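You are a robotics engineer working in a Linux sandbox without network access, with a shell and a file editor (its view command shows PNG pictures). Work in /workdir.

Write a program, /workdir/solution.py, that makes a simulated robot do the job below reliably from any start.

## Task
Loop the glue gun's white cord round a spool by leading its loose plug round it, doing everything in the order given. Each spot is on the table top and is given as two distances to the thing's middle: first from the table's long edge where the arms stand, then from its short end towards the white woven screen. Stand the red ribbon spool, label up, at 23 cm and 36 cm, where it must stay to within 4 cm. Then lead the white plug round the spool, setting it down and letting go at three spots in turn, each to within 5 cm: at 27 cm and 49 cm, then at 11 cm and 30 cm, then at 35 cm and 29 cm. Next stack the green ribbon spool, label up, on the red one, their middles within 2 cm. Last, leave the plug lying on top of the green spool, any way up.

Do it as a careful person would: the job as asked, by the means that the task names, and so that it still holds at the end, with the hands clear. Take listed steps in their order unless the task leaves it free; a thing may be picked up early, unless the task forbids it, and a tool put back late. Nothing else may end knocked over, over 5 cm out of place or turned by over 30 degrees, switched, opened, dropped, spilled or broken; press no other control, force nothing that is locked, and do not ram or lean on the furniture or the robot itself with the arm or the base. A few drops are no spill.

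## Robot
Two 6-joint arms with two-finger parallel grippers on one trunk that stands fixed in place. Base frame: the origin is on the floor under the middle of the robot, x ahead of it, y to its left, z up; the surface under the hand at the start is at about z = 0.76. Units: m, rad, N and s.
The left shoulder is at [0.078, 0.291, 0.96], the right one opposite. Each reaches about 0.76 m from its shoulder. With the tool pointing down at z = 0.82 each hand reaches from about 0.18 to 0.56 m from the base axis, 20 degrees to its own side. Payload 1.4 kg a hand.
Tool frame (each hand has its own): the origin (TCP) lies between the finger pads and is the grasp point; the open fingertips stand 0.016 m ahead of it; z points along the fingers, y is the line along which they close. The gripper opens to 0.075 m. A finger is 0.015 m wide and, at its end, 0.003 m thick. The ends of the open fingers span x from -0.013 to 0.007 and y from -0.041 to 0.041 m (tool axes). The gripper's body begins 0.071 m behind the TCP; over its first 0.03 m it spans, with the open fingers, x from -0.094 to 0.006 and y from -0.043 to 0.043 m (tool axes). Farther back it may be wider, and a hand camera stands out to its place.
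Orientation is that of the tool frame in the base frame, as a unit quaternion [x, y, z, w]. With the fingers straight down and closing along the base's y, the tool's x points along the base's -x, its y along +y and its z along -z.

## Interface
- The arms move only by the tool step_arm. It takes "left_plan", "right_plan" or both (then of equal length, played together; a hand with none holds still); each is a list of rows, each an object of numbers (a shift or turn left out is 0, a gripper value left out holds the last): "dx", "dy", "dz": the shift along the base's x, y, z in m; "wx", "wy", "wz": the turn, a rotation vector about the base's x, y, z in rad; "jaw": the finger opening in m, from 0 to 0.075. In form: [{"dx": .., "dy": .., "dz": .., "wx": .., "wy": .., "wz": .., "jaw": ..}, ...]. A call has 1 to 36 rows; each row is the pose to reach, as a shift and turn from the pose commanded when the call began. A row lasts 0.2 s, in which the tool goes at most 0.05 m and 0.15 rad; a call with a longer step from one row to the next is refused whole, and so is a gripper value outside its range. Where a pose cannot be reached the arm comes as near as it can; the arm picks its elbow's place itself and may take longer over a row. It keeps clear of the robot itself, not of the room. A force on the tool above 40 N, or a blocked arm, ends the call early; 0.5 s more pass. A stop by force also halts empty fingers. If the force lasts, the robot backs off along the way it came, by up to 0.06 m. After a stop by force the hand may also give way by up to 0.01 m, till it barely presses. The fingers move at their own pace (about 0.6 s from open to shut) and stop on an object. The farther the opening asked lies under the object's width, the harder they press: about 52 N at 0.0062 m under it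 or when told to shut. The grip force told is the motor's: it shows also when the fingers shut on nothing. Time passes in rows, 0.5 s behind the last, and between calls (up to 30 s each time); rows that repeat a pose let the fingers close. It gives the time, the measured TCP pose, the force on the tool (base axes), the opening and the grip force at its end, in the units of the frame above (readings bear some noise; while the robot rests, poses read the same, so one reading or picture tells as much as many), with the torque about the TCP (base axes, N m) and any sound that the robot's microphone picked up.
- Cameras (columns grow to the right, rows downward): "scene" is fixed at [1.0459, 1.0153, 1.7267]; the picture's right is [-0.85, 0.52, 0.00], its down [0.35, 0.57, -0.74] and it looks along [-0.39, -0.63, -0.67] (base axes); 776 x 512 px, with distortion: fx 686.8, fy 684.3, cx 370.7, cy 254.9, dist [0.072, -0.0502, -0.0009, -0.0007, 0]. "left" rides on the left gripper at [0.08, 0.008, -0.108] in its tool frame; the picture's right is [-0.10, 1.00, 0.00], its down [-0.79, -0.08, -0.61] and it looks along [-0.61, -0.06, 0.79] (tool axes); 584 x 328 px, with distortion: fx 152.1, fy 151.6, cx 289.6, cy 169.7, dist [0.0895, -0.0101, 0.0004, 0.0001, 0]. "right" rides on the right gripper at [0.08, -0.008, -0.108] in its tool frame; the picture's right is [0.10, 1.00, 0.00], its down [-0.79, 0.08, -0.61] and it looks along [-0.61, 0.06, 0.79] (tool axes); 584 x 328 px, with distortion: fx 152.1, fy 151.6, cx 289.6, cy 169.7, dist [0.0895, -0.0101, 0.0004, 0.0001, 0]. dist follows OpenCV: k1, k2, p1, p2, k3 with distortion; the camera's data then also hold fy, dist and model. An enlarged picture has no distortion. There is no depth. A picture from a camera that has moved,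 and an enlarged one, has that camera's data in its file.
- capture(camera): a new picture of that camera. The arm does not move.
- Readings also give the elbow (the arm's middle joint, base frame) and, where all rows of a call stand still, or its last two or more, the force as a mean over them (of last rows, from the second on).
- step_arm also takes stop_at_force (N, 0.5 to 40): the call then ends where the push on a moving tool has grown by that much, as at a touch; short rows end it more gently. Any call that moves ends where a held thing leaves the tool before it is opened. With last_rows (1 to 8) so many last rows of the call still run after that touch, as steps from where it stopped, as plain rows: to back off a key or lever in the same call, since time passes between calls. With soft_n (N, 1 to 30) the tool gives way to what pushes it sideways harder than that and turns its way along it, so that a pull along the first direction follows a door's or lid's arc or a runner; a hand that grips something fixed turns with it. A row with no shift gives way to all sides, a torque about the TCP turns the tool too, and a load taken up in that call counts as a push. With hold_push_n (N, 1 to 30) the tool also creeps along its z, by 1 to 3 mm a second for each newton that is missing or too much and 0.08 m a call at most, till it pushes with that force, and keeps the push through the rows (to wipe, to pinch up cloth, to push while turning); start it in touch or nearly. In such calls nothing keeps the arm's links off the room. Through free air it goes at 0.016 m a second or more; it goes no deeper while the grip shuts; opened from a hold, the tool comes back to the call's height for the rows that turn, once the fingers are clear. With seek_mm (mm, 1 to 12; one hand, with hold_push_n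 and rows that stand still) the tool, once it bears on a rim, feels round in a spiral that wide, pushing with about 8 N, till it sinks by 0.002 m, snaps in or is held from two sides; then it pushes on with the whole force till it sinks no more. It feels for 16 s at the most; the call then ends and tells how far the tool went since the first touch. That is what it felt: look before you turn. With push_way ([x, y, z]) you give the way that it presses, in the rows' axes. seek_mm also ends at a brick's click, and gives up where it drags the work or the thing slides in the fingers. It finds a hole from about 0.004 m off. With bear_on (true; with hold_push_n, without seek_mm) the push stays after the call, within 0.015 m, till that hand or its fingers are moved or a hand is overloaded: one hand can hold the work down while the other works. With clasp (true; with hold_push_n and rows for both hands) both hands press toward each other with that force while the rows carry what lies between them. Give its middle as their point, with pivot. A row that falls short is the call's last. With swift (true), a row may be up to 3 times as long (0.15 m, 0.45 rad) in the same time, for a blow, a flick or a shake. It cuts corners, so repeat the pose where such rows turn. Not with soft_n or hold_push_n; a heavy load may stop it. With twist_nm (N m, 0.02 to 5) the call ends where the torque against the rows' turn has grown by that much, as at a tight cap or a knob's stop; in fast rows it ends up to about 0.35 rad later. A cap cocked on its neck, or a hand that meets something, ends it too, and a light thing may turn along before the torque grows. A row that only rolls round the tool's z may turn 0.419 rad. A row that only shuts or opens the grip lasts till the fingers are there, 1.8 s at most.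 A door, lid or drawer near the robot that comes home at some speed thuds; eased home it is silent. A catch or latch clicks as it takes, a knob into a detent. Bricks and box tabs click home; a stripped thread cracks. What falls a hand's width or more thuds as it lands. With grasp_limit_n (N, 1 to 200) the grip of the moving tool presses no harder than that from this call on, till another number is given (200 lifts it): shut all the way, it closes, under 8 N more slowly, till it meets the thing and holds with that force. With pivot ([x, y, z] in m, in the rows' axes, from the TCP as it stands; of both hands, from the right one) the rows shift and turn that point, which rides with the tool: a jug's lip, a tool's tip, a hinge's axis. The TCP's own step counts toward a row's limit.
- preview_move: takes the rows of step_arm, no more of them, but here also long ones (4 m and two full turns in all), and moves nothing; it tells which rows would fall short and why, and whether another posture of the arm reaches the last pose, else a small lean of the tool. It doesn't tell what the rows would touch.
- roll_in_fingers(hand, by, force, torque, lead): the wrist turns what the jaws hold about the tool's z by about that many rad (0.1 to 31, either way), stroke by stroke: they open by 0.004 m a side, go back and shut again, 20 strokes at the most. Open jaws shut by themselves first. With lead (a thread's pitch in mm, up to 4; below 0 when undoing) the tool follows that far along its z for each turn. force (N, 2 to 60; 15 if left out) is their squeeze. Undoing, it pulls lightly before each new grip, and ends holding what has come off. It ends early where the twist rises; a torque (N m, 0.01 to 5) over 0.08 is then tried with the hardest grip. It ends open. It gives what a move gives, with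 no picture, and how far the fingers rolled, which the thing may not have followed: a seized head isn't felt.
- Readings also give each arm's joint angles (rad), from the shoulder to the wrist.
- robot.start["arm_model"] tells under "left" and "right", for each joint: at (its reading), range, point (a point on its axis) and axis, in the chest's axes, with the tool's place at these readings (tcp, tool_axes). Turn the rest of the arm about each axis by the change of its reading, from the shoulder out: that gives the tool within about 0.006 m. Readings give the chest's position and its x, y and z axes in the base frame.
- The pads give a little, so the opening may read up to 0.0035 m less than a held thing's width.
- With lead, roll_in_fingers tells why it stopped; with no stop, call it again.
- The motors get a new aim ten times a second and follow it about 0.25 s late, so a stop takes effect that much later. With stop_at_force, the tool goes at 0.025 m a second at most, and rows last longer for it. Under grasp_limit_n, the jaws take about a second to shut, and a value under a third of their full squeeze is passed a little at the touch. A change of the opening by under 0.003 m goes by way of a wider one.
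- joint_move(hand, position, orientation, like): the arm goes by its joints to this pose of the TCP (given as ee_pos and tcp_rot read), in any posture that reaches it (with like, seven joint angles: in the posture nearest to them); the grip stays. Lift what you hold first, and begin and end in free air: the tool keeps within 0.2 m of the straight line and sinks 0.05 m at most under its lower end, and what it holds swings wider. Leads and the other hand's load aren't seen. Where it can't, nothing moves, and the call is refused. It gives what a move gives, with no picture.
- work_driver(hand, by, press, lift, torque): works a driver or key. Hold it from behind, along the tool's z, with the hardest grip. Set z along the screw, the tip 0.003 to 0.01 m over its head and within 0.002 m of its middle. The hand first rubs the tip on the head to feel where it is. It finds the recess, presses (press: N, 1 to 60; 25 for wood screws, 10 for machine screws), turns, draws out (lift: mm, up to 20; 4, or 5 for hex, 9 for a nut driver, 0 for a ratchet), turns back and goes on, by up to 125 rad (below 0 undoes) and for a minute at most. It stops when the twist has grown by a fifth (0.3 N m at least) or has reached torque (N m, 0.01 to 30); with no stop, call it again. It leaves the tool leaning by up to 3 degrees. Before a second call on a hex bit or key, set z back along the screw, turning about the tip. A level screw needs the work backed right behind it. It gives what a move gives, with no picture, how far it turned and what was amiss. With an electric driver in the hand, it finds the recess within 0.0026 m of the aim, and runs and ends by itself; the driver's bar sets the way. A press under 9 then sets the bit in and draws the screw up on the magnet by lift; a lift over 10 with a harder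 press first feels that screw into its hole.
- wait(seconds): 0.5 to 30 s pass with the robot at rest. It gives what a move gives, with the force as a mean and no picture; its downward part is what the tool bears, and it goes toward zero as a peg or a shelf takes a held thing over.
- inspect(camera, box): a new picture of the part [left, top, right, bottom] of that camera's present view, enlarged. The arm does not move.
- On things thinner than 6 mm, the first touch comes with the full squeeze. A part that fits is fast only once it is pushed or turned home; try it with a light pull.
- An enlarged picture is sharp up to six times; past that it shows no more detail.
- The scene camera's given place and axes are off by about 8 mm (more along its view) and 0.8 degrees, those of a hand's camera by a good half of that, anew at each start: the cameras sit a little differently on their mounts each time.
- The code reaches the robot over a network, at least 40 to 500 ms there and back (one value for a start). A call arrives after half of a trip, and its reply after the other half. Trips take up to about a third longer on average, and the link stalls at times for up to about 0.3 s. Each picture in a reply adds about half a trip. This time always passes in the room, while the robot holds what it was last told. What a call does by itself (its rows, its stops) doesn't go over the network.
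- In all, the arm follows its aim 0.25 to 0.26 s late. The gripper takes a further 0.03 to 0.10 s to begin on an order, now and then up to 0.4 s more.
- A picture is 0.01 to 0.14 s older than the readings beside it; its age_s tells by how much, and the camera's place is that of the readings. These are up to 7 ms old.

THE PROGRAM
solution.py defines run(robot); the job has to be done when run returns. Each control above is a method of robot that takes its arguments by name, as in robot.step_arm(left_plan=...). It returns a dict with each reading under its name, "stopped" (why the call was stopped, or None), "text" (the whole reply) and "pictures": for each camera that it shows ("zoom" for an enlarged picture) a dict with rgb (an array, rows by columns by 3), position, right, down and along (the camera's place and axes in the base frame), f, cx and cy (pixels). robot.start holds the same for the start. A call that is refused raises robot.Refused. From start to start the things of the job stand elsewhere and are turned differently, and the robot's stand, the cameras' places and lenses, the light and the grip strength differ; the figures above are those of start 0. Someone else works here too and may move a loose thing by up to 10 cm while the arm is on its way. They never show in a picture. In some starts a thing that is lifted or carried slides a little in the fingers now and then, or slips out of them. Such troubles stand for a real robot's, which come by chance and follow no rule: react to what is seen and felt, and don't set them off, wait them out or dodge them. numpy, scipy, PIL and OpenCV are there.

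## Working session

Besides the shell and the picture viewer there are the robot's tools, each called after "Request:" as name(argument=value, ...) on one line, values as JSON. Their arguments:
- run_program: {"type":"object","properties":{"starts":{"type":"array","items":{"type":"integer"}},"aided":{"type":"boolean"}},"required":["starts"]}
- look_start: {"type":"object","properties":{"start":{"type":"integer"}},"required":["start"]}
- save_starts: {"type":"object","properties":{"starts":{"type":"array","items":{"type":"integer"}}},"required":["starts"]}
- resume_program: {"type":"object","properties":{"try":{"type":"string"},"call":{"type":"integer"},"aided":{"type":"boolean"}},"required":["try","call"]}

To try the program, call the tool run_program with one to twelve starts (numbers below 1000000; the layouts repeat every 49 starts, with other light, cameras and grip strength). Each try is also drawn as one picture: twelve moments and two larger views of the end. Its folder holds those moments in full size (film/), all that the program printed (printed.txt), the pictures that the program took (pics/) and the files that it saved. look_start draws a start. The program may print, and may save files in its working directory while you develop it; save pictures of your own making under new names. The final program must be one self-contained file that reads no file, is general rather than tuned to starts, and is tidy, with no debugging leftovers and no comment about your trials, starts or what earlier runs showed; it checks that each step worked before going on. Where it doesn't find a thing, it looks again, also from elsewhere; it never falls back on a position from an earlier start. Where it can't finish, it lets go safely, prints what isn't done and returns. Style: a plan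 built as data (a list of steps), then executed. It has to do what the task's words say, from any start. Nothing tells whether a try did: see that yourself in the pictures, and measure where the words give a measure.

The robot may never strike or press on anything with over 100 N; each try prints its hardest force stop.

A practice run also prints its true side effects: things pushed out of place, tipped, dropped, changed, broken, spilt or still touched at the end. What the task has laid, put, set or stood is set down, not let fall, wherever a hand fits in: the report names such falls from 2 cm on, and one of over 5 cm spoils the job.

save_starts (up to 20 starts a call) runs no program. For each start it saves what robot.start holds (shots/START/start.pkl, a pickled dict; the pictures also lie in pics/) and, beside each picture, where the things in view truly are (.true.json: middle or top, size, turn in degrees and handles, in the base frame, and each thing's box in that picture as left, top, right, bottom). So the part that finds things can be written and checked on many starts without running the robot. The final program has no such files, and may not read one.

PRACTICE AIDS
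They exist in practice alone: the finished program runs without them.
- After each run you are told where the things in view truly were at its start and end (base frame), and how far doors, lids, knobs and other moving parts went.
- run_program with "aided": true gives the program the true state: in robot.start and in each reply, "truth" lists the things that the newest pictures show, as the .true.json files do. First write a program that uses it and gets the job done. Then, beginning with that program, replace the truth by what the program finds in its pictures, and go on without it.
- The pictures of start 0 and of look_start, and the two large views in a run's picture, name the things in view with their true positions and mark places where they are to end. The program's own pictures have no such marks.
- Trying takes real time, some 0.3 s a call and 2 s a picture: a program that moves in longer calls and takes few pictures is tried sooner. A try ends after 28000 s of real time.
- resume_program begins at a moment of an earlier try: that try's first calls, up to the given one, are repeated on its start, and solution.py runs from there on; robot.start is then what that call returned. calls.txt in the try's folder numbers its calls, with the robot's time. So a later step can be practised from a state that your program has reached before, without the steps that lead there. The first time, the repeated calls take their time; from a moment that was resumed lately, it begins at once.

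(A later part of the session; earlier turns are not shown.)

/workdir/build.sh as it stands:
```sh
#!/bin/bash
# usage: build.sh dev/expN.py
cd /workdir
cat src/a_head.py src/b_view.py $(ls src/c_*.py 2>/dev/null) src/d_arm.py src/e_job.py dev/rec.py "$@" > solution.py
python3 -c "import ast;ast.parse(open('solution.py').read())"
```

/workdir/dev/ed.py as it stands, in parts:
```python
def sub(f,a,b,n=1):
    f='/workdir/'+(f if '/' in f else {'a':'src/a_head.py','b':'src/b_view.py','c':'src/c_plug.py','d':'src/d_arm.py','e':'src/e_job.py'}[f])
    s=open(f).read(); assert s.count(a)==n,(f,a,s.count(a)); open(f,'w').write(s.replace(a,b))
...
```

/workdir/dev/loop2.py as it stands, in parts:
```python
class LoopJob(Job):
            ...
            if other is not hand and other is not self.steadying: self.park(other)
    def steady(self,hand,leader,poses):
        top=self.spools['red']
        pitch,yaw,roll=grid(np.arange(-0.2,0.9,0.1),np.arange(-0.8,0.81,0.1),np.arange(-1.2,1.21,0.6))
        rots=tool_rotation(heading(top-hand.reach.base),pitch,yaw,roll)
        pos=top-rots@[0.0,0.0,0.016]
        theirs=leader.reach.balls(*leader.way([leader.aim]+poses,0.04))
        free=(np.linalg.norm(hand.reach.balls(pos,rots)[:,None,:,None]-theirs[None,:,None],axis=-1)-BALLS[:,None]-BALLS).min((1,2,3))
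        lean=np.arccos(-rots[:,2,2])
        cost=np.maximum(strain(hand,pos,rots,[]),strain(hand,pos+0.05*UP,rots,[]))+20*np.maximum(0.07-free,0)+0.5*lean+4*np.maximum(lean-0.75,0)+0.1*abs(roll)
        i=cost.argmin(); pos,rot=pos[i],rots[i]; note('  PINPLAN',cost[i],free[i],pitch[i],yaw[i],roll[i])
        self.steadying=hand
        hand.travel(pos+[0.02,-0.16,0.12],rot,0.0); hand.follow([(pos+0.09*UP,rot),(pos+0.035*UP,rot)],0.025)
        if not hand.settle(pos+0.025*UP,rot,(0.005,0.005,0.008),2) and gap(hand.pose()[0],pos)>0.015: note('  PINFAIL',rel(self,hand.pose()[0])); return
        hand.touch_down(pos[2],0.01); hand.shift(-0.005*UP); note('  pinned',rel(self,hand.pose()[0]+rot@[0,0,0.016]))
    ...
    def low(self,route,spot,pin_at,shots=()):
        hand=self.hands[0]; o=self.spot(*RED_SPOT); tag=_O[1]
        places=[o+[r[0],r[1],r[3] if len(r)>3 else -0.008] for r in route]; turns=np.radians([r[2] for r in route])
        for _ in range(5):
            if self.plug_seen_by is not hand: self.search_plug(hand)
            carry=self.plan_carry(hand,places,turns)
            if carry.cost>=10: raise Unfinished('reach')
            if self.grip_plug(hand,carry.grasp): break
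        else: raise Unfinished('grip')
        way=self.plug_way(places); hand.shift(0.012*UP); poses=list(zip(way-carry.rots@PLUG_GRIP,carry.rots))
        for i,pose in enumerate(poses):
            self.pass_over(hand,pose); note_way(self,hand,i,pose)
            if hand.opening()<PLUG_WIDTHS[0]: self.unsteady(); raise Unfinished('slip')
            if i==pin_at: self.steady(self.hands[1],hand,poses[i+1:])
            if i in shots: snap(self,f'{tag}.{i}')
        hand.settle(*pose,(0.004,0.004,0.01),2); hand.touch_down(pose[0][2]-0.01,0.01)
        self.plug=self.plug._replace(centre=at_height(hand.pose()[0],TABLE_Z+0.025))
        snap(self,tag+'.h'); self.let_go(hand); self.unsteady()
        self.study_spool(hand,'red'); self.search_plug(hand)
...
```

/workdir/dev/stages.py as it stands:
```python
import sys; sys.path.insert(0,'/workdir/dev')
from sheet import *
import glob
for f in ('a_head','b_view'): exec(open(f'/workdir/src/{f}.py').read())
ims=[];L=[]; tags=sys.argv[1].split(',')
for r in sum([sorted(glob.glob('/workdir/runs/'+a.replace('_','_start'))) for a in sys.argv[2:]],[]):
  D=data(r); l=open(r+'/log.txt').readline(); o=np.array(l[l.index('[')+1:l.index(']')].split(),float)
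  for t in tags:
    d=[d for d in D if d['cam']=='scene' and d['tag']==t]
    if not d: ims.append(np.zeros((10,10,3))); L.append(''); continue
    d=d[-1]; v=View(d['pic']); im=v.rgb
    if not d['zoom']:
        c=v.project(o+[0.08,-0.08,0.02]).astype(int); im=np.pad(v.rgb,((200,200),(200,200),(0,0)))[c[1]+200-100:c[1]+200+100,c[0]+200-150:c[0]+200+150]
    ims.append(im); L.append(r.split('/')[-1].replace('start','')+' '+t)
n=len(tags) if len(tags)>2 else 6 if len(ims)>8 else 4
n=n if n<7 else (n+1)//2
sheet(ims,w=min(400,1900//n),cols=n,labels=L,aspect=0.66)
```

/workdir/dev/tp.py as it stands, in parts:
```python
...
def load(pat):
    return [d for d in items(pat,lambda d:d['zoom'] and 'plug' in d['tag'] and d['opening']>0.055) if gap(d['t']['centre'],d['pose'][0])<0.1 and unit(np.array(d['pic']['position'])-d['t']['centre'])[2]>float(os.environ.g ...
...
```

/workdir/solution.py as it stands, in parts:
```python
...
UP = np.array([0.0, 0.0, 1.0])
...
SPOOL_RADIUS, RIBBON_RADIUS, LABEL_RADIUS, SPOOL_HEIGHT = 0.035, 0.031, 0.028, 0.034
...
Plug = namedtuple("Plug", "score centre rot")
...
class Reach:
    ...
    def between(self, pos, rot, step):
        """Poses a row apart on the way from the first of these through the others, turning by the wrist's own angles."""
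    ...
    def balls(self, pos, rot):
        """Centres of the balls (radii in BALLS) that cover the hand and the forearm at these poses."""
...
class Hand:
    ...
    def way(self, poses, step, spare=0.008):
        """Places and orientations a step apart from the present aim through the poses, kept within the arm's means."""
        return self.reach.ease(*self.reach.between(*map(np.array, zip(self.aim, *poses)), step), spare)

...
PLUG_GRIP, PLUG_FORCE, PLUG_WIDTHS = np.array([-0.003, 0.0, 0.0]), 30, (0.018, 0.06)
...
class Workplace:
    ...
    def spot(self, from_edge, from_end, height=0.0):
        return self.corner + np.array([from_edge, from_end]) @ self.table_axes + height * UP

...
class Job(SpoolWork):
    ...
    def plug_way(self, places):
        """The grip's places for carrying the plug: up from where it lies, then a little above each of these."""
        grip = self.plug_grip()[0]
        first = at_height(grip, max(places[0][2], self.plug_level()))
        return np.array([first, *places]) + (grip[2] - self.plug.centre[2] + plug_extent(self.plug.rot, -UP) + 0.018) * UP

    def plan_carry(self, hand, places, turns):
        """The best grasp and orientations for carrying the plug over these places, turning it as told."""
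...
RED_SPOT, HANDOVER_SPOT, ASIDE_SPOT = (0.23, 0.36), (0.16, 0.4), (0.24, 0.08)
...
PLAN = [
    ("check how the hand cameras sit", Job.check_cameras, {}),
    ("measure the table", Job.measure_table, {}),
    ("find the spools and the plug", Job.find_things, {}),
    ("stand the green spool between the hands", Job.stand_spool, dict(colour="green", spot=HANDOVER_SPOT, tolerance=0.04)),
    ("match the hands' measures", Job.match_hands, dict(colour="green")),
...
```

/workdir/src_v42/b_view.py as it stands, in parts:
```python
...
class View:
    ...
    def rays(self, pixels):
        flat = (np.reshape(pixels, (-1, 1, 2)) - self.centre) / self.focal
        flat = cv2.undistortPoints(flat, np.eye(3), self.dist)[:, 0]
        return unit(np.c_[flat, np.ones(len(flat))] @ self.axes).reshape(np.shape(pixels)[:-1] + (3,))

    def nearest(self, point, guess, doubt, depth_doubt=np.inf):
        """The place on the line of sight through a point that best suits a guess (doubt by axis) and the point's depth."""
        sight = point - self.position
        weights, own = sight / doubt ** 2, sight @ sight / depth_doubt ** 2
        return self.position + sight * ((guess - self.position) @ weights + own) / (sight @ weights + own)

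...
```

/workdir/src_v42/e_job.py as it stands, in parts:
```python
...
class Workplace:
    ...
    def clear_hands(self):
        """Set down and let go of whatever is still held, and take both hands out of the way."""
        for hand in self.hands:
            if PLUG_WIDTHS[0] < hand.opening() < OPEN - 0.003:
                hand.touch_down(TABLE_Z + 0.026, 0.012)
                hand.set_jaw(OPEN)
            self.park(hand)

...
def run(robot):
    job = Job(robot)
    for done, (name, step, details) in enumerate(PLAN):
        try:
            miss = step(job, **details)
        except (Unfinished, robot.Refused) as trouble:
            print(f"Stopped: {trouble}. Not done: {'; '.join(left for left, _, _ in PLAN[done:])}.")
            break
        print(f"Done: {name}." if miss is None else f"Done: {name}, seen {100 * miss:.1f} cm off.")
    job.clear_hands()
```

View /workdir/dev/a.png

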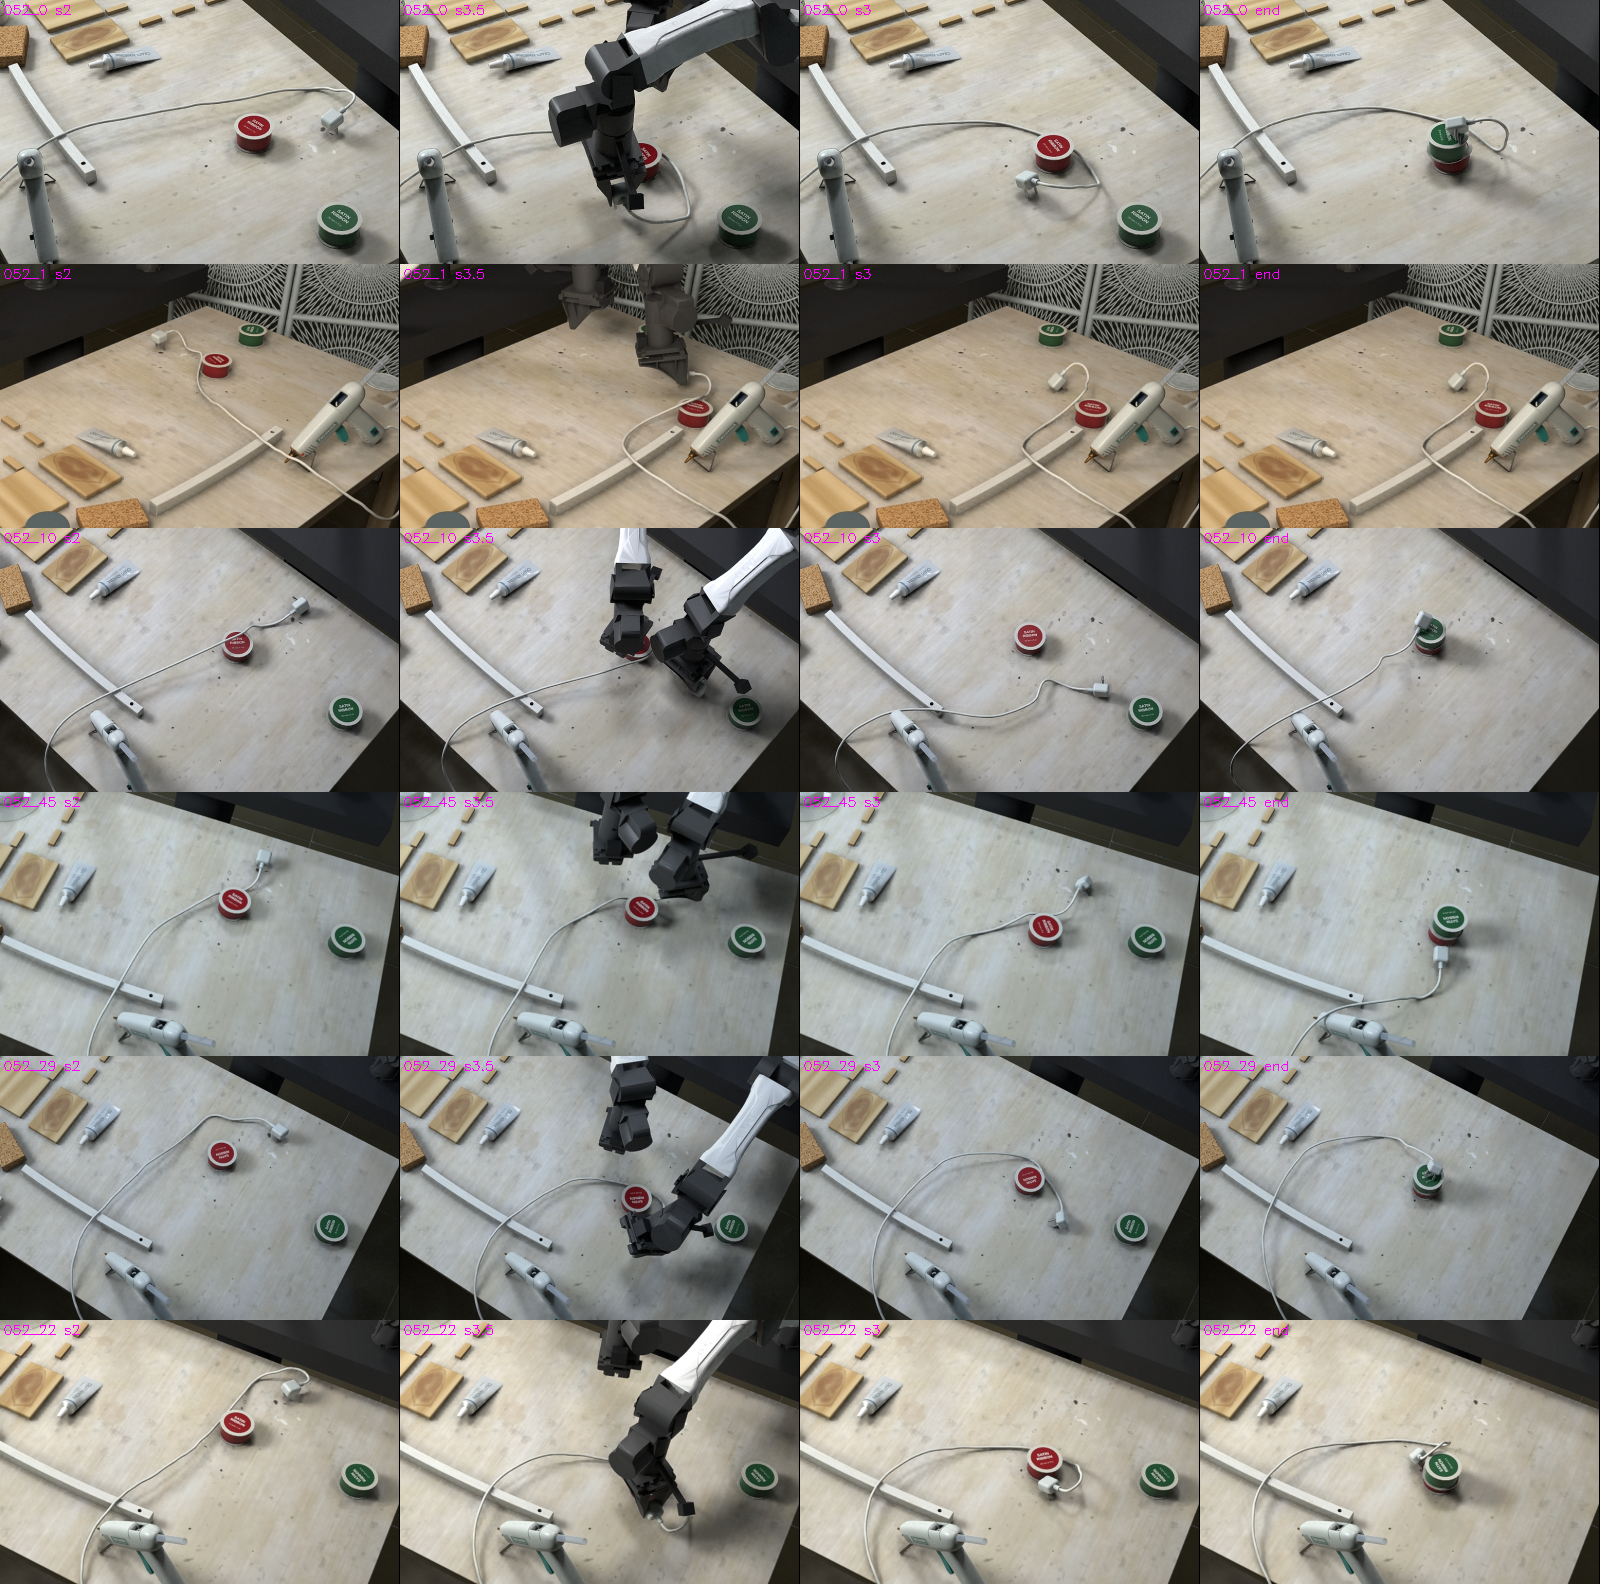

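```bash
cd /workdir && python3 - <<'EOF'
t=open('dev/loop2.py').read()
t=t.replace("""    def steady(self,hand,leader,poses):
        top=self.spools['red']
""","""    guard=False
    def obstacles(self,but=None):
        found=super().obstacles(but)
        if self.guard: found+=[(self.spools['red']+[0,-0.03,0.25],0.045)]
        return found
    def plan_steady(self,hand,leader,poses):
        top=self.spools['red']
""")
t=t.replace("theirs=leader.reach.balls(*leader.way([leader.aim]+poses,0.04))","theirs=leader.reach.balls(*leader.reach.between(*map(np.array,zip(poses[0],*poses)),0.04))")
t=t.replace("lean=np.arccos(-rots[:,2,2])","lean=np.arccos(np.clip(-rots[:,2,2],-1,1))")
t=t.replace("+4*np.maximum(lean-0.75,0)","+4*np.maximum(lean-0.85,0)").replace("np.arange(-1.2,1.21,0.6))","np.arange(-1.6,1.61,0.4))")
t=t.replace("""        self.steadying=hand
""","""        return pos,rot
    def steady(self,hand,leader,poses):
        pos,rot=self.plan_steady(hand,leader,poses)
        self.steadying=hand
""")
t=t.replace("poses[i+1:])","poses[i:])")
t=t.replace("            carry=self.plan_carry(hand,places,turns)\n","            self.guard=True; carry=self.plan_carry(hand,places,turns); self.guard=False\n")
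open('dev/loop2.py','w').write(t)
EOF
./build.sh dev/drv.py dev/loop2.py
cat > dev/pinplan.py <<'EOF'
import os,glob,pickle,sys
os.chdir('/tmp'); exec(open('/workdir/solution.py').read())
note=lambda *a: print(*[round(x,3) if isinstance(x,float) else x for x in a])
class Rb: pass
for tag,k in (('s1',8),('s2',9)):
  for f in sorted(glob.glob(f'/workdir/runs/052_*/state_{tag}_*')):
    S=pickle.load(open(f,'rb')); r=Rb(); r.start=S['start']; j=LoopJob(r); j.__dict__.update(S['job']); j.plug=Plug(*S['plug']); print(f)
    o=j.spot(*RED_SPOT); j.spools['red']=o+SPOOL_HEIGHT*UP; D=PLAN[k][2]; route=D['route']
    places=[o+[r[0],r[1],-0.008] for r in route]; turns=np.radians([r[2] for r in route])
    j.guard=True; c=j.plan_carry(j.hands[0],places,turns); j.guard=False
    poses=list(zip(j.plug_way(places)-c.rots@PLUG_GRIP,c.rots)); j.plan_steady(j.hands[1],j.hands[0],poses[D['pin_at']:])
EOF
python3 dev/pinplan.py; grep SAVED runs/052_start*/log.txt | grep -v stacked | tr '\n' ' '
```

```text
/workdir/runs/052_start0/state_s1_171_284.pkl
  plan left 3.716 [ 34. -29.  11.  52.]
  PINPLAN 0.67 0.056 0.5 0.6 -0.0
/workdir/runs/052_start1/state_s1_184_298.pkl
  plan left 2.755 [ 29.  -0. -34.  -0.]
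  PINPLAN 0.625 0.065 0.4 0.8 -0.0
/workdir/runs/052_start10/state_s1_228_414.pkl
  plan left 3.831 [-52. -11.  11. -52.]
  PINPLAN 0.314 0.071 0.2 0.6 -0.0
/workdir/runs/052_start22/state_s1_171_353.pkl
  plan left 3.407 [ 46.  -6. -17. -60.]
  PINPLAN 0.394 0.072 0.4 0.6 0.4
/workdir/runs/052_start29/state_s1_197_330.pkl
  plan left 2.312 [-11.  17.  23.   9.]
  PINPLAN 0.762 0.056 0.5 0.7 -0.0
/workdir/runs/052_start45/state_s1_182_304.pkl
  plan left 3.101 [-29.  -0.  -0.  77.]
  PINPLAN 0.778 0.054 0.6 0.6 -0.0
/workdir/runs/052_start0/state_s2_241_404.pkl
  plan left 0.538 [11.  6. -0.  9.]
  PINPLAN 1.731 0.012 0.8 0.2 1.6
/workdir/runs/052_start1/state_s2_254_422.pkl
  plan left 1.329 [-11. -17.   6.  -0.]
  PINPLAN 1.024 0.047 0.6 0.6 1.6
/workdir/runs/052_start10/state_s2_305_573.pkl
  plan left 0.643 [ 0. -0. -0. 34.]
  PINPLAN 1.965 0.001 0.8 0.3 1.6
/workdir/runs/052_start22/state_s2_243_504.pkl
  plan left 0.69 [ 0. -0. -0. 52.]
  PINPLAN 2.183 -0.01 0.8 0.3 1.6
/workdir/runs/052_start29/state_s2_259_435.pkl
  plan left 0.221 [29. -0. -0. -0.]
  PINPLAN 1.159 0.04 0.7 0.4 1.6
/workdir/runs/052_start45/state_s2_250_425.pkl
  plan left 0.681 [-11.   6.  -6.  17.]
  PINPLAN 1.831 0.007 0.8 0.2 1.6
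runs/052_start0/log.txt:SAVED s1 171 runs/052_start0/log.txt:SAVED s2 241 runs/052_start0/log.txt:SAVED s3 318 runs/052_start1/log.txt:SAVED s1 184 runs/052_start1/log.txt:SAVED s2 254 runs/052_start1/log.txt:SAVED s3 338 runs/052_start10/log.txt:SAVED s1 228 runs/052_start10/log.txt:SAVED s2 305 runs/052_start10/log.txt:SAVED s3 383 runs/052_start22/log.txt:SAVED s1 171 runs/052_start22/log.txt:SAVED s2 243 runs/052_start22/log.txt:SAVED s3 309 runs/052_start29/log.txt:SAVED s1 197 runs/052_start29/log.txt:SAVED s2 259 runs/052_start29/log.txt:SAVED s3 333 runs/052_start45/log.txt:SAVED s1 182 runs/052_start45/log.txt:SAVED s2 250 runs/052_start45/log.txt:SAVED s3 320 
```

Request:
resume_program(try="052_start0", call=241, aided=true)

```text
start 0: the program ran to its end; ended at 659 s after 162 calls; force stops 0; side effects: none; picture: runs/053_start0/film.png
truly, at the start (base frame, m): ribbon spool middle [0.499, -0.042, 0.777], turned 89.0 degrees; craft table far end top [0.55, 0.23, 0.76], turned 0.0 degrees; glue gun plug middle [0.61, -0.019, 0.78], turned 156.0 degrees; craft table top [0.66, -0.5, 0.76], turned 0.0 degrees; ribbon spool middle [0.334, -0.108, 0.777], turned 39.0 degrees; small wooden block middle [0.33, -0.33, 0.765], turned 0.0 degrees; craft adhesive tube middle [0.52, -0.23, 0.771], turned 90.0 degrees; small wooden block middle [0.25, -0.33, 0.765], turned 0.0 degrees; small wooden block middle [0.41, -0.33, 0.765], turned 0.0 degrees; adhesive tube cap middle [0.582, -0.23, 0.779], turned 90.0 degrees; wooden plaque middle [0.55, -0.33, 0.767], turned 0.0 degrees; small wooden block middle [0.45, -0.41, 0.765], turned 0.0 degrees; candle holder middle [0.318, -0.506, 0.822], turned 0.0 degrees; round glass plate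 middle [0.32, -0.51, 0.762], turned 0.0 degrees; wooden slat middle [0.723, -0.13, 0.773], turned 90.0 degrees
truly, at the end (base frame, m): ribbon spool middle [0.458, 0.116, 0.777], turned 90.0 degrees; craft table far end top [0.55, 0.23, 0.76], turned 0.0 degrees; glue gun plug middle [0.432, 0.111, 0.833], turned 23.0 degrees; craft table top [0.66, -0.5, 0.76], turned 0.0 degrees; ribbon spool middle [0.474, 0.124, 0.811], turned 48.0 degrees; candle holder middle [0.318, -0.506, 0.822], turned 0.0 degrees; small wooden block middle [0.25, -0.33, 0.765], turned 0.0 degrees; round glass plate middle [0.32, -0.51, 0.762], turned 0.0 degrees; small wooden block middle [0.33, -0.33, 0.765], turned 0.0 degrees; small wooden block middle [0.41, -0.33, 0.765], turned 0.0 degrees; small wooden block middle [0.45, -0.41, 0.765], turned 0.0 degrees; square base board middle [0.545, -0.47, 0.766], turned 0.0 degrees; wooden plaque middle [0.55, -0.33, 0.767], turned 0.0 degrees; craft adhesive tube middle [0.52, -0.23, 0.771], turned 90.0 degrees; wooden slat middle [0.237, -0.82, 0.773], turned 90.0 degrees; wooden slat middle [0.286, -0.82, 0.773], turned 90.0 degrees
truly, parts that move: glue gun stand turns from 0 (shut) to 120 (open) degrees: -0 at the start, -0 to -0 on the way, -0 at the end; glue gun trigger turns from 0 (shut) to 20 (open) degrees: -0 at the start, -0 to -0 on the way, -0 at the end; loaded glue stick slides from 0 (shut) to 134 (open) mm: 0 at the start, 0 to 0 on the way, 0 at the end; glue gun switch slides from 0 (shut) to 9 (open) mm: 9 at the start, 9 to 9 on the way, 9 at the end
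```

Request:
resume_program(try="052_start29", call=259, aided=true)

```text
start 29: the program ran to its end; ended at 727 s after 180 calls; force stops 0; side effects: none; picture: runs/054_start29/film.png
truly, at the start (base frame, m): ribbon spool middle [0.468, -0.078, 0.777], turned -56.0 degrees; craft table far end top [0.55, 0.23, 0.76], turned 0.0 degrees; glue gun plug middle [0.562, -0.021, 0.78], turned -151.0 degrees; craft table top [0.66, -0.5, 0.76], turned 0.0 degrees; ribbon spool middle [0.31, -0.137, 0.777], turned 158.0 degrees; small wooden block middle [0.33, -0.33, 0.765], turned 0.0 degrees; small wooden block middle [0.25, -0.33, 0.765], turned 0.0 degrees; small wooden block middle [0.41, -0.33, 0.765], turned 0.0 degrees; craft adhesive tube middle [0.52, -0.23, 0.771], turned 90.0 degrees; adhesive tube cap middle [0.582, -0.23, 0.779], turned 90.0 degrees; wooden plaque middle [0.55, -0.33, 0.767], turned 0.0 degrees; small wooden block middle [0.45, -0.41, 0.765], turned 0.0 degrees; candle holder middle [0.318, -0.506, 0.822], turned 0.0 degrees; round glass plate middle [0.32, -0.51, 0.762], turned 0.0 degrees
truly, at the end (base frame, m): ribbon spool middle [0.516, 0.093, 0.777], turned -94.0 degrees; craft table far end top [0.55, 0.23, 0.76], turned 0.0 degrees; glue gun plug middle [0.529, 0.087, 0.846], turned 98.0 degrees; craft table top [0.66, -0.5, 0.76], turned 0.0 degrees; ribbon spool middle [0.518, 0.092, 0.811], turned 153.0 degrees; candle holder middle [0.318, -0.506, 0.822], turned 0.0 degrees; small wooden block middle [0.25, -0.33, 0.765], turned 0.0 degrees; round glass plate middle [0.32, -0.51, 0.762], turned 0.0 degrees; small wooden block middle [0.33, -0.33, 0.765], turned 0.0 degrees; small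 wooden block middle [0.41, -0.33, 0.765], turned 0.0 degrees; small wooden block middle [0.45, -0.41, 0.765], turned 0.0 degrees; square base board middle [0.545, -0.47, 0.766], turned 0.0 degrees; wooden plaque middle [0.55, -0.33, 0.767], turned 0.0 degrees; craft adhesive tube middle [0.52, -0.23, 0.771], turned 90.0 degrees; wooden slat middle [0.237, -0.82, 0.773], turned 90.0 degrees; wooden slat middle [0.286, -0.82, 0.773], turned 90.0 degrees
truly, parts that move: front screen wing turns from 0 (shut) to 80 (open) degrees: 0 at the start, 0 to 0 on the way, 0 at the end; loaded glue stick slides from 0 (shut) to 134 (open) mm: 0 at the start, 0 to 0 on the way, 0 at the end; glue gun stand turns from 0 (shut) to 120 (open) degrees: -0 at the start, -0 to -0 on the way, -0 at the end; glue gun trigger turns from 0 (shut) to 20 (open) degrees: -0 at the start, -0 to -0 on the way, -0 at the end
```

Request:
resume_program(try="052_start45", call=250, aided=true)

```text
start 45: the program ran to its end; ended at 694 s after 163 calls; force stops 0; side effects: none; picture: runs/055_start45/film.png
truly, at the start (base frame, m): ribbon spool middle [0.455, -0.03, 0.777], turned 78.0 degrees; craft table far end top [0.55, 0.28, 0.76], turned 0.0 degrees; glue gun plug middle [0.61, -0.012, 0.78], turned -23.0 degrees; craft table top [0.66, -0.45, 0.76], turned 0.0 degrees; ribbon spool middle [0.308, -0.087, 0.777], turned -103.0 degrees; small wooden block middle [0.33, -0.28, 0.765], turned 0.0 degrees; small wooden block middle [0.25, -0.28, 0.765], turned 0.0 degrees; small wooden block middle [0.41, -0.28, 0.765], turned 0.0 degrees; craft adhesive tube middle [0.52, -0.18, 0.771], turned 90.0 degrees; adhesive tube cap middle [0.582, -0.18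, 0.779], turned 90.0 degrees; small wooden block middle [0.45, -0.36, 0.765], turned 0.0 degrees; wooden plaque middle [0.55, -0.28, 0.767], turned 0.0 degrees; candle holder middle [0.318, -0.456, 0.822], turned 0.0 degrees; round glass plate middle [0.32, -0.46, 0.762], turned 0.0 degrees; square base board middle [0.545, -0.42, 0.766], turned 0.0 degrees
truly, at the end (base frame, m): ribbon spool middle [0.621, 0.117, 0.777], turned 36.0 degrees; craft table far end top [0.55, 0.28, 0.76], turned 0.0 degrees; glue gun plug middle [0.631, 0.114, 0.844], turned -87.0 degrees; craft table top [0.66, -0.45, 0.76], turned 0.0 degrees; ribbon spool middle [0.628, 0.124, 0.811], turned -64.0 degrees; candle holder middle [0.318, -0.456, 0.822], turned 0.0 degrees; round glass plate middle [0.32, -0.46, 0.762], turned 0.0 degrees; small wooden block middle [0.25, -0.28, 0.765], turned 0.0 degrees; small wooden block middle [0.33, -0.28, 0.765], turned 0.0 degrees; small wooden block middle [0.45, -0.36, 0.765], turned 0.0 degrees; small wooden block middle [0.41, -0.28, 0.765], turned 0.0 degrees; wooden slat middle [0.237, -0.77, 0.773], turned 90.0 degrees; square base board middle [0.545, -0.42, 0.766], turned 0.0 degrees; wooden slat middle [0.286, -0.77, 0.773], turned 90.0 degrees; wooden slat middle [0.337, -0.77, 0.773], turned 90.0 degrees; paint brush middle [0.562, -0.55, 0.767], turned -17.0 degrees
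truly, parts that move: glue gun stand turns from 0 (shut) to 120 (open) degrees: -0 at the start, -0 to -0 on the way, -0 at the end; loaded glue stick slides from 0 (shut) to 134 (open) mm: 0 at the start, 0 to 0 on the way, 0 at the end; glue gun trigger turns from 0 (shut) to 20 (open) degrees: -0 at the start, -0 to -0 on the way, -0 at the end
```

Request:
resume_program(try="052_start1", call=184, aided=true)

```text
start 1: the program ran to its end; ended at 719 s after 256 calls; force stops 0; side effects: none; picture: runs/056_start1/film.png
truly, at the start (base frame, m): ribbon spool middle [0.468, -0.167, 0.777], turned 1.0 degrees; craft table far end top [0.55, 0.18, 0.76], turned 0.0 degrees; glue gun plug middle [0.653, -0.094, 0.78], turned 67.0 degrees; craft table top [0.66, -0.55, 0.76], turned 0.0 degrees; ribbon spool middle [0.336, -0.186, 0.777], turned 48.0 degrees; small wooden block middle [0.25, -0.38, 0.765], turned 0.0 degrees; small wooden block middle [0.33, -0.38, 0.765], turned 0.0 degrees; small wooden block middle [0.41, -0.38, 0.765], turned 0.0 degrees; craft adhesive tube middle [0.52, -0.28, 0.771], turned 90.0 degrees; adhesive tube cap middle [0.582, -0.28, 0.779], turned 90.0 degrees; small wooden block middle [0.45, -0.46, 0.765], turned 0.0 degrees; wooden plaque middle [0.55, -0.38, 0.767], turned 0.0 degrees; candle holder middle [0.318, -0.556, 0.822], turned 0.0 degrees
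truly, at the end (base frame, m): ribbon spool middle [0.523, 0.05, 0.777], turned 21.0 degrees; craft table far end top [0.55, 0.18, 0.76], turned 0.0 degrees; glue gun plug middle [0.53, 0.047, 0.843], turned -15.0 degrees; craft table top [0.66, -0.55, 0.76], turned 0.0 degrees; ribbon spool middle [0.522, 0.042, 0.811], turned 87.0 degrees; candle holder middle [0.318, -0.556, 0.822], turned 0.0 degrees; small wooden block middle [0.25, -0.38, 0.765], turned 0.0 degrees; small wooden block middle [0.33, -0.38, 0.765], turned 0.0 degrees; round glass plate middle [0.32, -0.56, 0.762], turned 0.0 degrees; small wooden block middle [0.41, -0.38, 0.765], turned 0.0 degrees; small wooden block middle [0.45, -0.46, 0.765], turned 0.0 degrees; square base board middle [0.545, -0.52, 0.766], turned 0.0 degrees; wooden plaque middle [0.55, -0.38, 0.767], turned 0.0 degrees; craft adhesive tube middle [0.52, -0.28, 0.771], turned 90.0 degrees; front screen wing middle [-0.006, 0.762, 0.847], turned to 0.0 degrees (shut 0.0, open 80.0)
truly, parts that move: front screen wing turns from 0 (shut) to 80 (open) degrees: 0 at the start, 0 to 0 on the way, 0 at the end; glue gun stand turns from 0 (shut) to 120 (open) degrees: -0 at the start, -0 to -0 on the way, -0 at the end; glue gun trigger turns from 0 (shut) to 20 (open) degrees: -0 at the start, -0 to -0 on the way, -0 at the end; loaded glue stick slides from 0 (shut) to 134 (open) mm: 0 at the start, 0 to 0 on the way, 0 at the end; glue gun switch slides from 0 (shut) to 9 (open) mm: 9 at the start, 9 to 9 on the way, 9 at the end
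```

```bash
cd /workdir && cp solution.py dev/loop_build.py && cp solution_v42.py solution.py; for d in runs/05[3-6]_start*; do echo == $d; grep -E "^(s1 |s2|s3|stacked|end|  pinned|  PIN|UNFIN|RESUMED|CRASH)" $d/log.txt | cut -c1-120 | head -16; grep -c "other arm" $d/log.txt; done; python3 dev/stages.py s3.5,s3.h,s3,end 053_0 054_29 055_45 056_1
```

```text
== runs/053_start0
RESUMED /workdir/runs/052_start0/state_s2_241_404.pkl 0.0003
  PINPLAN 1.8465 0.0062 0.8 0.2 1.6
  pinned [0.8 2.7 5.2]
s3.5 plug [14.1 13.1  3.5] 98.0 5 [0.8 1.9 1.7] [ 1.1 26.8  1.7] call 278 t 457.4
s3.h plug [10.7  8.4  2. ] 121.0 7 [0.8 1.9 1.7] [ 1.1 26.8  1.7] call 288 t 467.2
s3 plug [10.1  9.8  2. ] 119.0 15 [0.7 1.7 1.7] [ 1.1 26.8  1.7] call 307 t 511.1
stacked plug [10.1  9.8  2. ] 119.0 15 [0.7 1.7 1.7] [1.1 1.7 5.1] call 350 t 572.7
end.h plug [0.6 1.4 8.7] 131.0 19 [2.8 2.6 1.7] [3.2 2.5 5.1] call 396 t 640.8
end plug [0.2 2.1 7.3] 113.0 58 [2.8 2.6 1.7] [4.4 3.4 5.1] call 403 t 655.7
0
== runs/054_start29
RESUMED /workdir/runs/052_start29/state_s2_259_435.pkl 0.0002
  PINPLAN 1.1419 0.0386 0.6 0.4 1.6
  pinned [ 0.3 -0.5  4. ]
s3.5 plug [20.2 12.7  5.3] 137.0 24 [8.6 0.7 1.7] [ 3.3 28.3  1.7] call 297 t 492.0
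s3.h plug [13.4  7.3  1.9] 155.0 27 [8.6 0.7 1.7] [ 3.3 28.3  1.7] call 315 t 511.2
s3 plug [12.  11.9  1.9] 158.0 57 [8.5 0.3 1.7] [ 3.3 28.3  1.7] call 338 t 568.3
stacked plug [12.  11.9  1.9] 158.0 57 [8.5 0.3 1.7] [8.6 0.2 5.1] call 385 t 638.3
end.h plug [10.1 -0.5  8.8] -180.0 44 [8.6 0.3 1.8] [8.8 0.2 5.2] call 432 t 707.8
end plug [ 9.9 -0.3  8.6] -172.0 33 [8.6 0.3 1.7] [8.8 0.2 5.1] call 439 t 722.9
0
== runs/055_start45
RESUMED /workdir/runs/052_start45/state_s2_250_425.pkl 0.0002
  PINPLAN 2.3067 -0.0192 0.8 -0.1 1.2
  pinned [1.4 4.1 5.3]
s3.5 plug [15.  12.6  3.8] -75.0 11 [16.5 -0.1  1.7] [ 0.8 27.   1.7] call 286 t 477.4
s3.h plug [10.   7.7  2. ] -50.0 10 [17.8 -2.6  1.7] [ 0.8 27.   1.7] call 297 t 488.5
s3 plug [9.6 7.4 2. ] -37.0 9 [18.5 -2.4  1.7] [ 0.8 27.   1.7] call 319 t 538.4
stacked plug [8.  5.9 2. ] -22.0 9 [19.1 -2.3  1.7] [18.9 -2.4  5.1] call 360 t 607.5
end.h plug [19.5 -2.4  8.8] -13.0 7 [19.1 -2.3  1.7] [19.8 -1.6  5.1] call 406 t 676.6
end plug [20.1 -2.6  8.4] 3.0 39 [19.1 -2.3  1.7] [19.8 -1.6  5.1] call 413 t 690.1
0
== runs/056_start1
RESUMED /workdir/runs/052_start1/state_s1_184_298.pkl 0.0003
  PINPLAN 0.5842 0.0637 0.5 0.7 0.4
  pinned [-0.5  0.6  4. ]
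s2.h plug [-14.9   5.3   2.1] -179.0 90 [-0.6  0.8  1.7] [-1.2 26.8  1.7] call 240 t 389.1
s2 plug [-16.    3.1   1.4] 136.0 50 [-0.6  0.8  1.7] [-1.2 26.8  1.7] call 259 t 431.2
  PINPLAN 2.1372 -0.008 0.7 0.5 1.6
  pinned [-0.6  0.4  0.9]
s3.5 plug [13.4 13.1  2.5] 48.0 50 [10.8  5.3  1.7] [-1.2 26.8  1.7] call 311 t 510.7
s3.h plug [10.8  8.   1.8] 50.0 48 [9.2 1.5 1.7] [-1.2 26.8  1.7] call 322 t 522.0
s3 plug [11.3  8.8  1.5] 63.0 49 [9.3 1.  1.7] [-1.2 26.8  1.7] call 342 t 567.7
stacked plug [ 9.4 10.1  1.5] 106.0 80 [9.3 1.  1.7] [10.   0.7  5.1] call 384 t 633.2
end.h plug [10.   0.6  8.3] -72.0 91 [9.3 1.  1.7] [9.2 0.2 5.1] call 433 t 700.6
end plug [10.   0.7  8.3] 75.0 90 [9.3 1.  1.7] [9.2 0.2 5.1] call 440 t 715.1
0
```

View /workdir/dev/a.png

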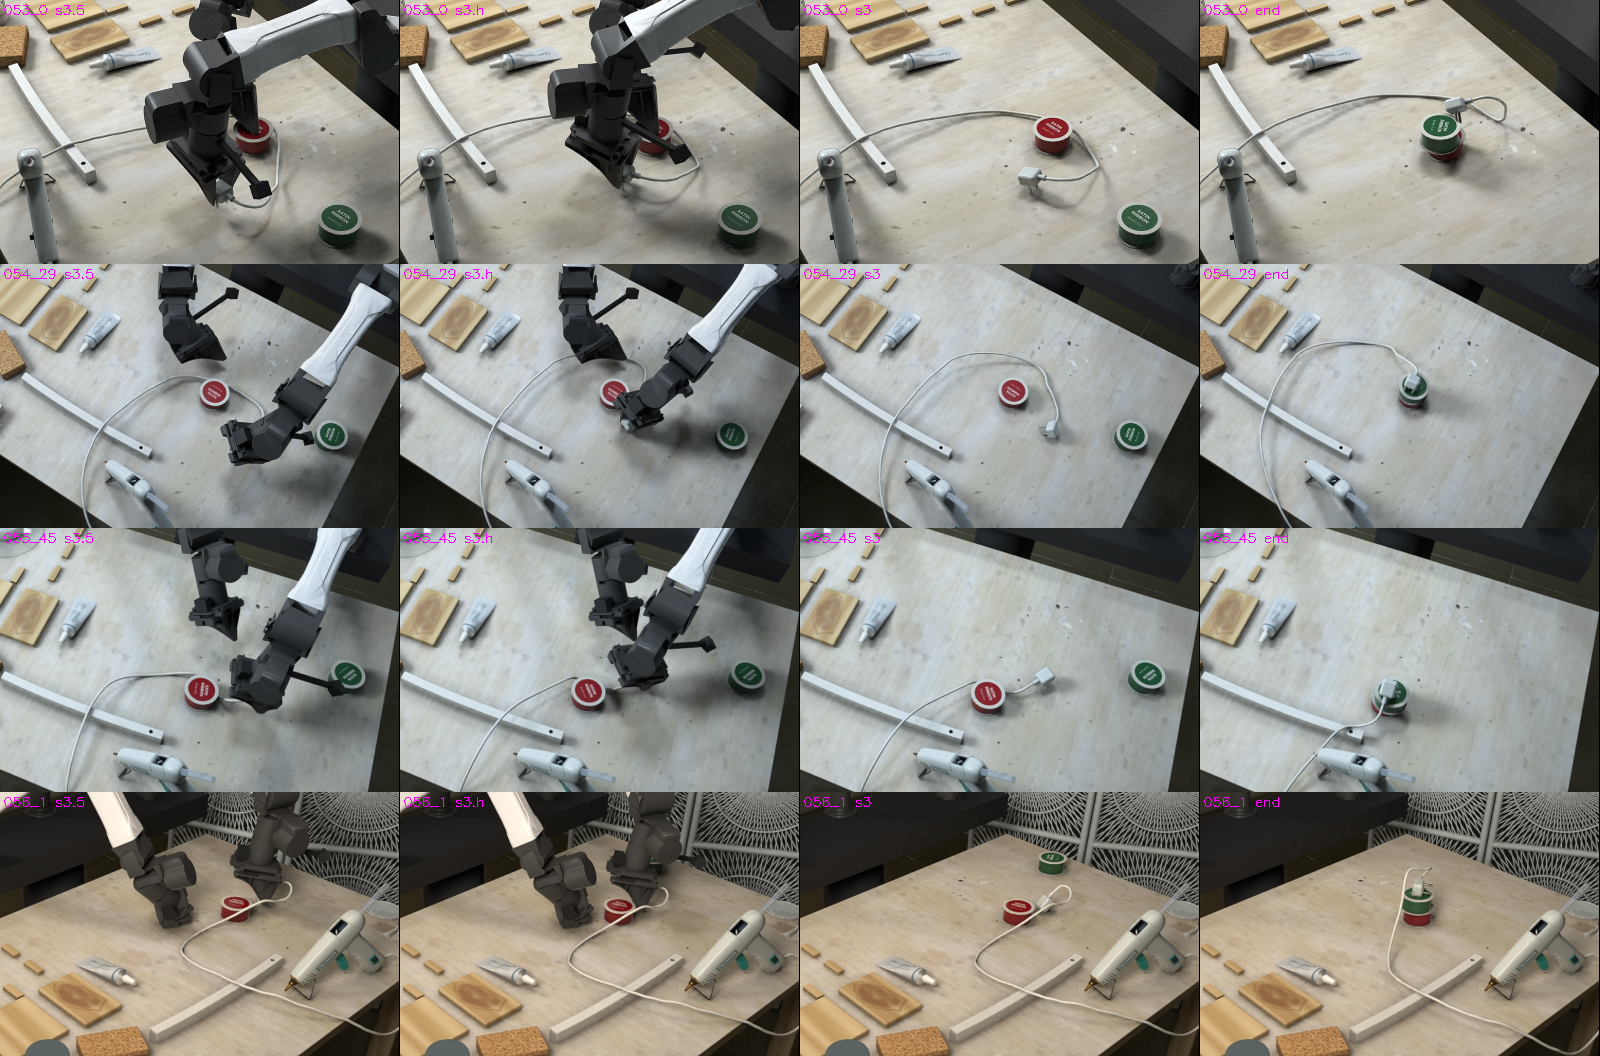

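```bash
cd /workdir && diff -r src src_v42 && grep -n -B3 -A8 "def rays" src/b_view.py; grep -n "\.rays" src/*.py
```

```text
28-        scale = 1 + r2 * (k1 + r2 * (k2 + r2 * k3))
29-        return np.clip(np.stack([x * scale, y * scale], -1) * self.focal + self.centre, -2e4, 2e4)
30-
31:    def rays(self, pixels):
32-        flat = (np.reshape(pixels, (-1, 1, 2)) - self.centre) / self.focal
33-        flat = cv2.undistortPoints(flat, np.eye(3), self.dist)[:, 0]
34-        return unit(np.c_[flat, np.ones(len(flat))] @ self.axes).reshape(np.shape(pixels)[:-1] + (3,))
35-
36-    def nearest(self, point, guess, doubt, depth_doubt=np.inf):
37-        """The place on the line of sight through a point that best suits a guess (doubt by axis) and the point's depth."""
38-        sight = point - self.position
39-        weights, own = sight / doubt ** 2, sight @ sight / depth_doubt ** 2
```

```bash
cd /workdir && python3 - <<'EOF'
t=open('src/b_view.py').read()
a=t.index('    def rays(self, pixels):'); b=t.index('    def nearest(self, point, guess')
open('src/b_view.py','w').write(t[:a]+t[b:])
t=open('src/e_job.py').read()
old='''seen {100 * miss:.1f} cm off.")
    job.clear_hands()'''
new='''seen {100 * miss:.1f} cm off.")
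    else:
        print("Not done: winding the cord itself round the spool; it was lifted clear so that the spool keeps its spot.")
    job.clear_hands()'''
assert t.count(old)==1
open('src/e_job.py','w').write(t.replace(old,new))
EOF
python3 final.py && diff solution_v42.py solution.py; cp solution.py solution_v43.py; grep -nE "open\(|pickle|truth\"|import " solution.py
```

```text
1454 lines; longest 140
94,98d93
<     def rays(self, pixels):
<         flat = (np.reshape(pixels, (-1, 1, 2)) - self.centre) / self.focal
<         flat = cv2.undistortPoints(flat, np.eye(3), self.dist)[:, 0]
<         return unit(np.c_[flat, np.ones(len(flat))] @ self.axes).reshape(np.shape(pixels)[:-1] + (3,))
< 
1455a1451,1452
>     else:
>         print("Not done: winding the cord itself round the spool; it was lifted clear so that the spool keeps its spot.")
2:import re
3:from collections import namedtuple
5:import cv2
6:import numpy as np
7:from scipy import ndimage
8:from scipy.spatial.transform import Rotation
```

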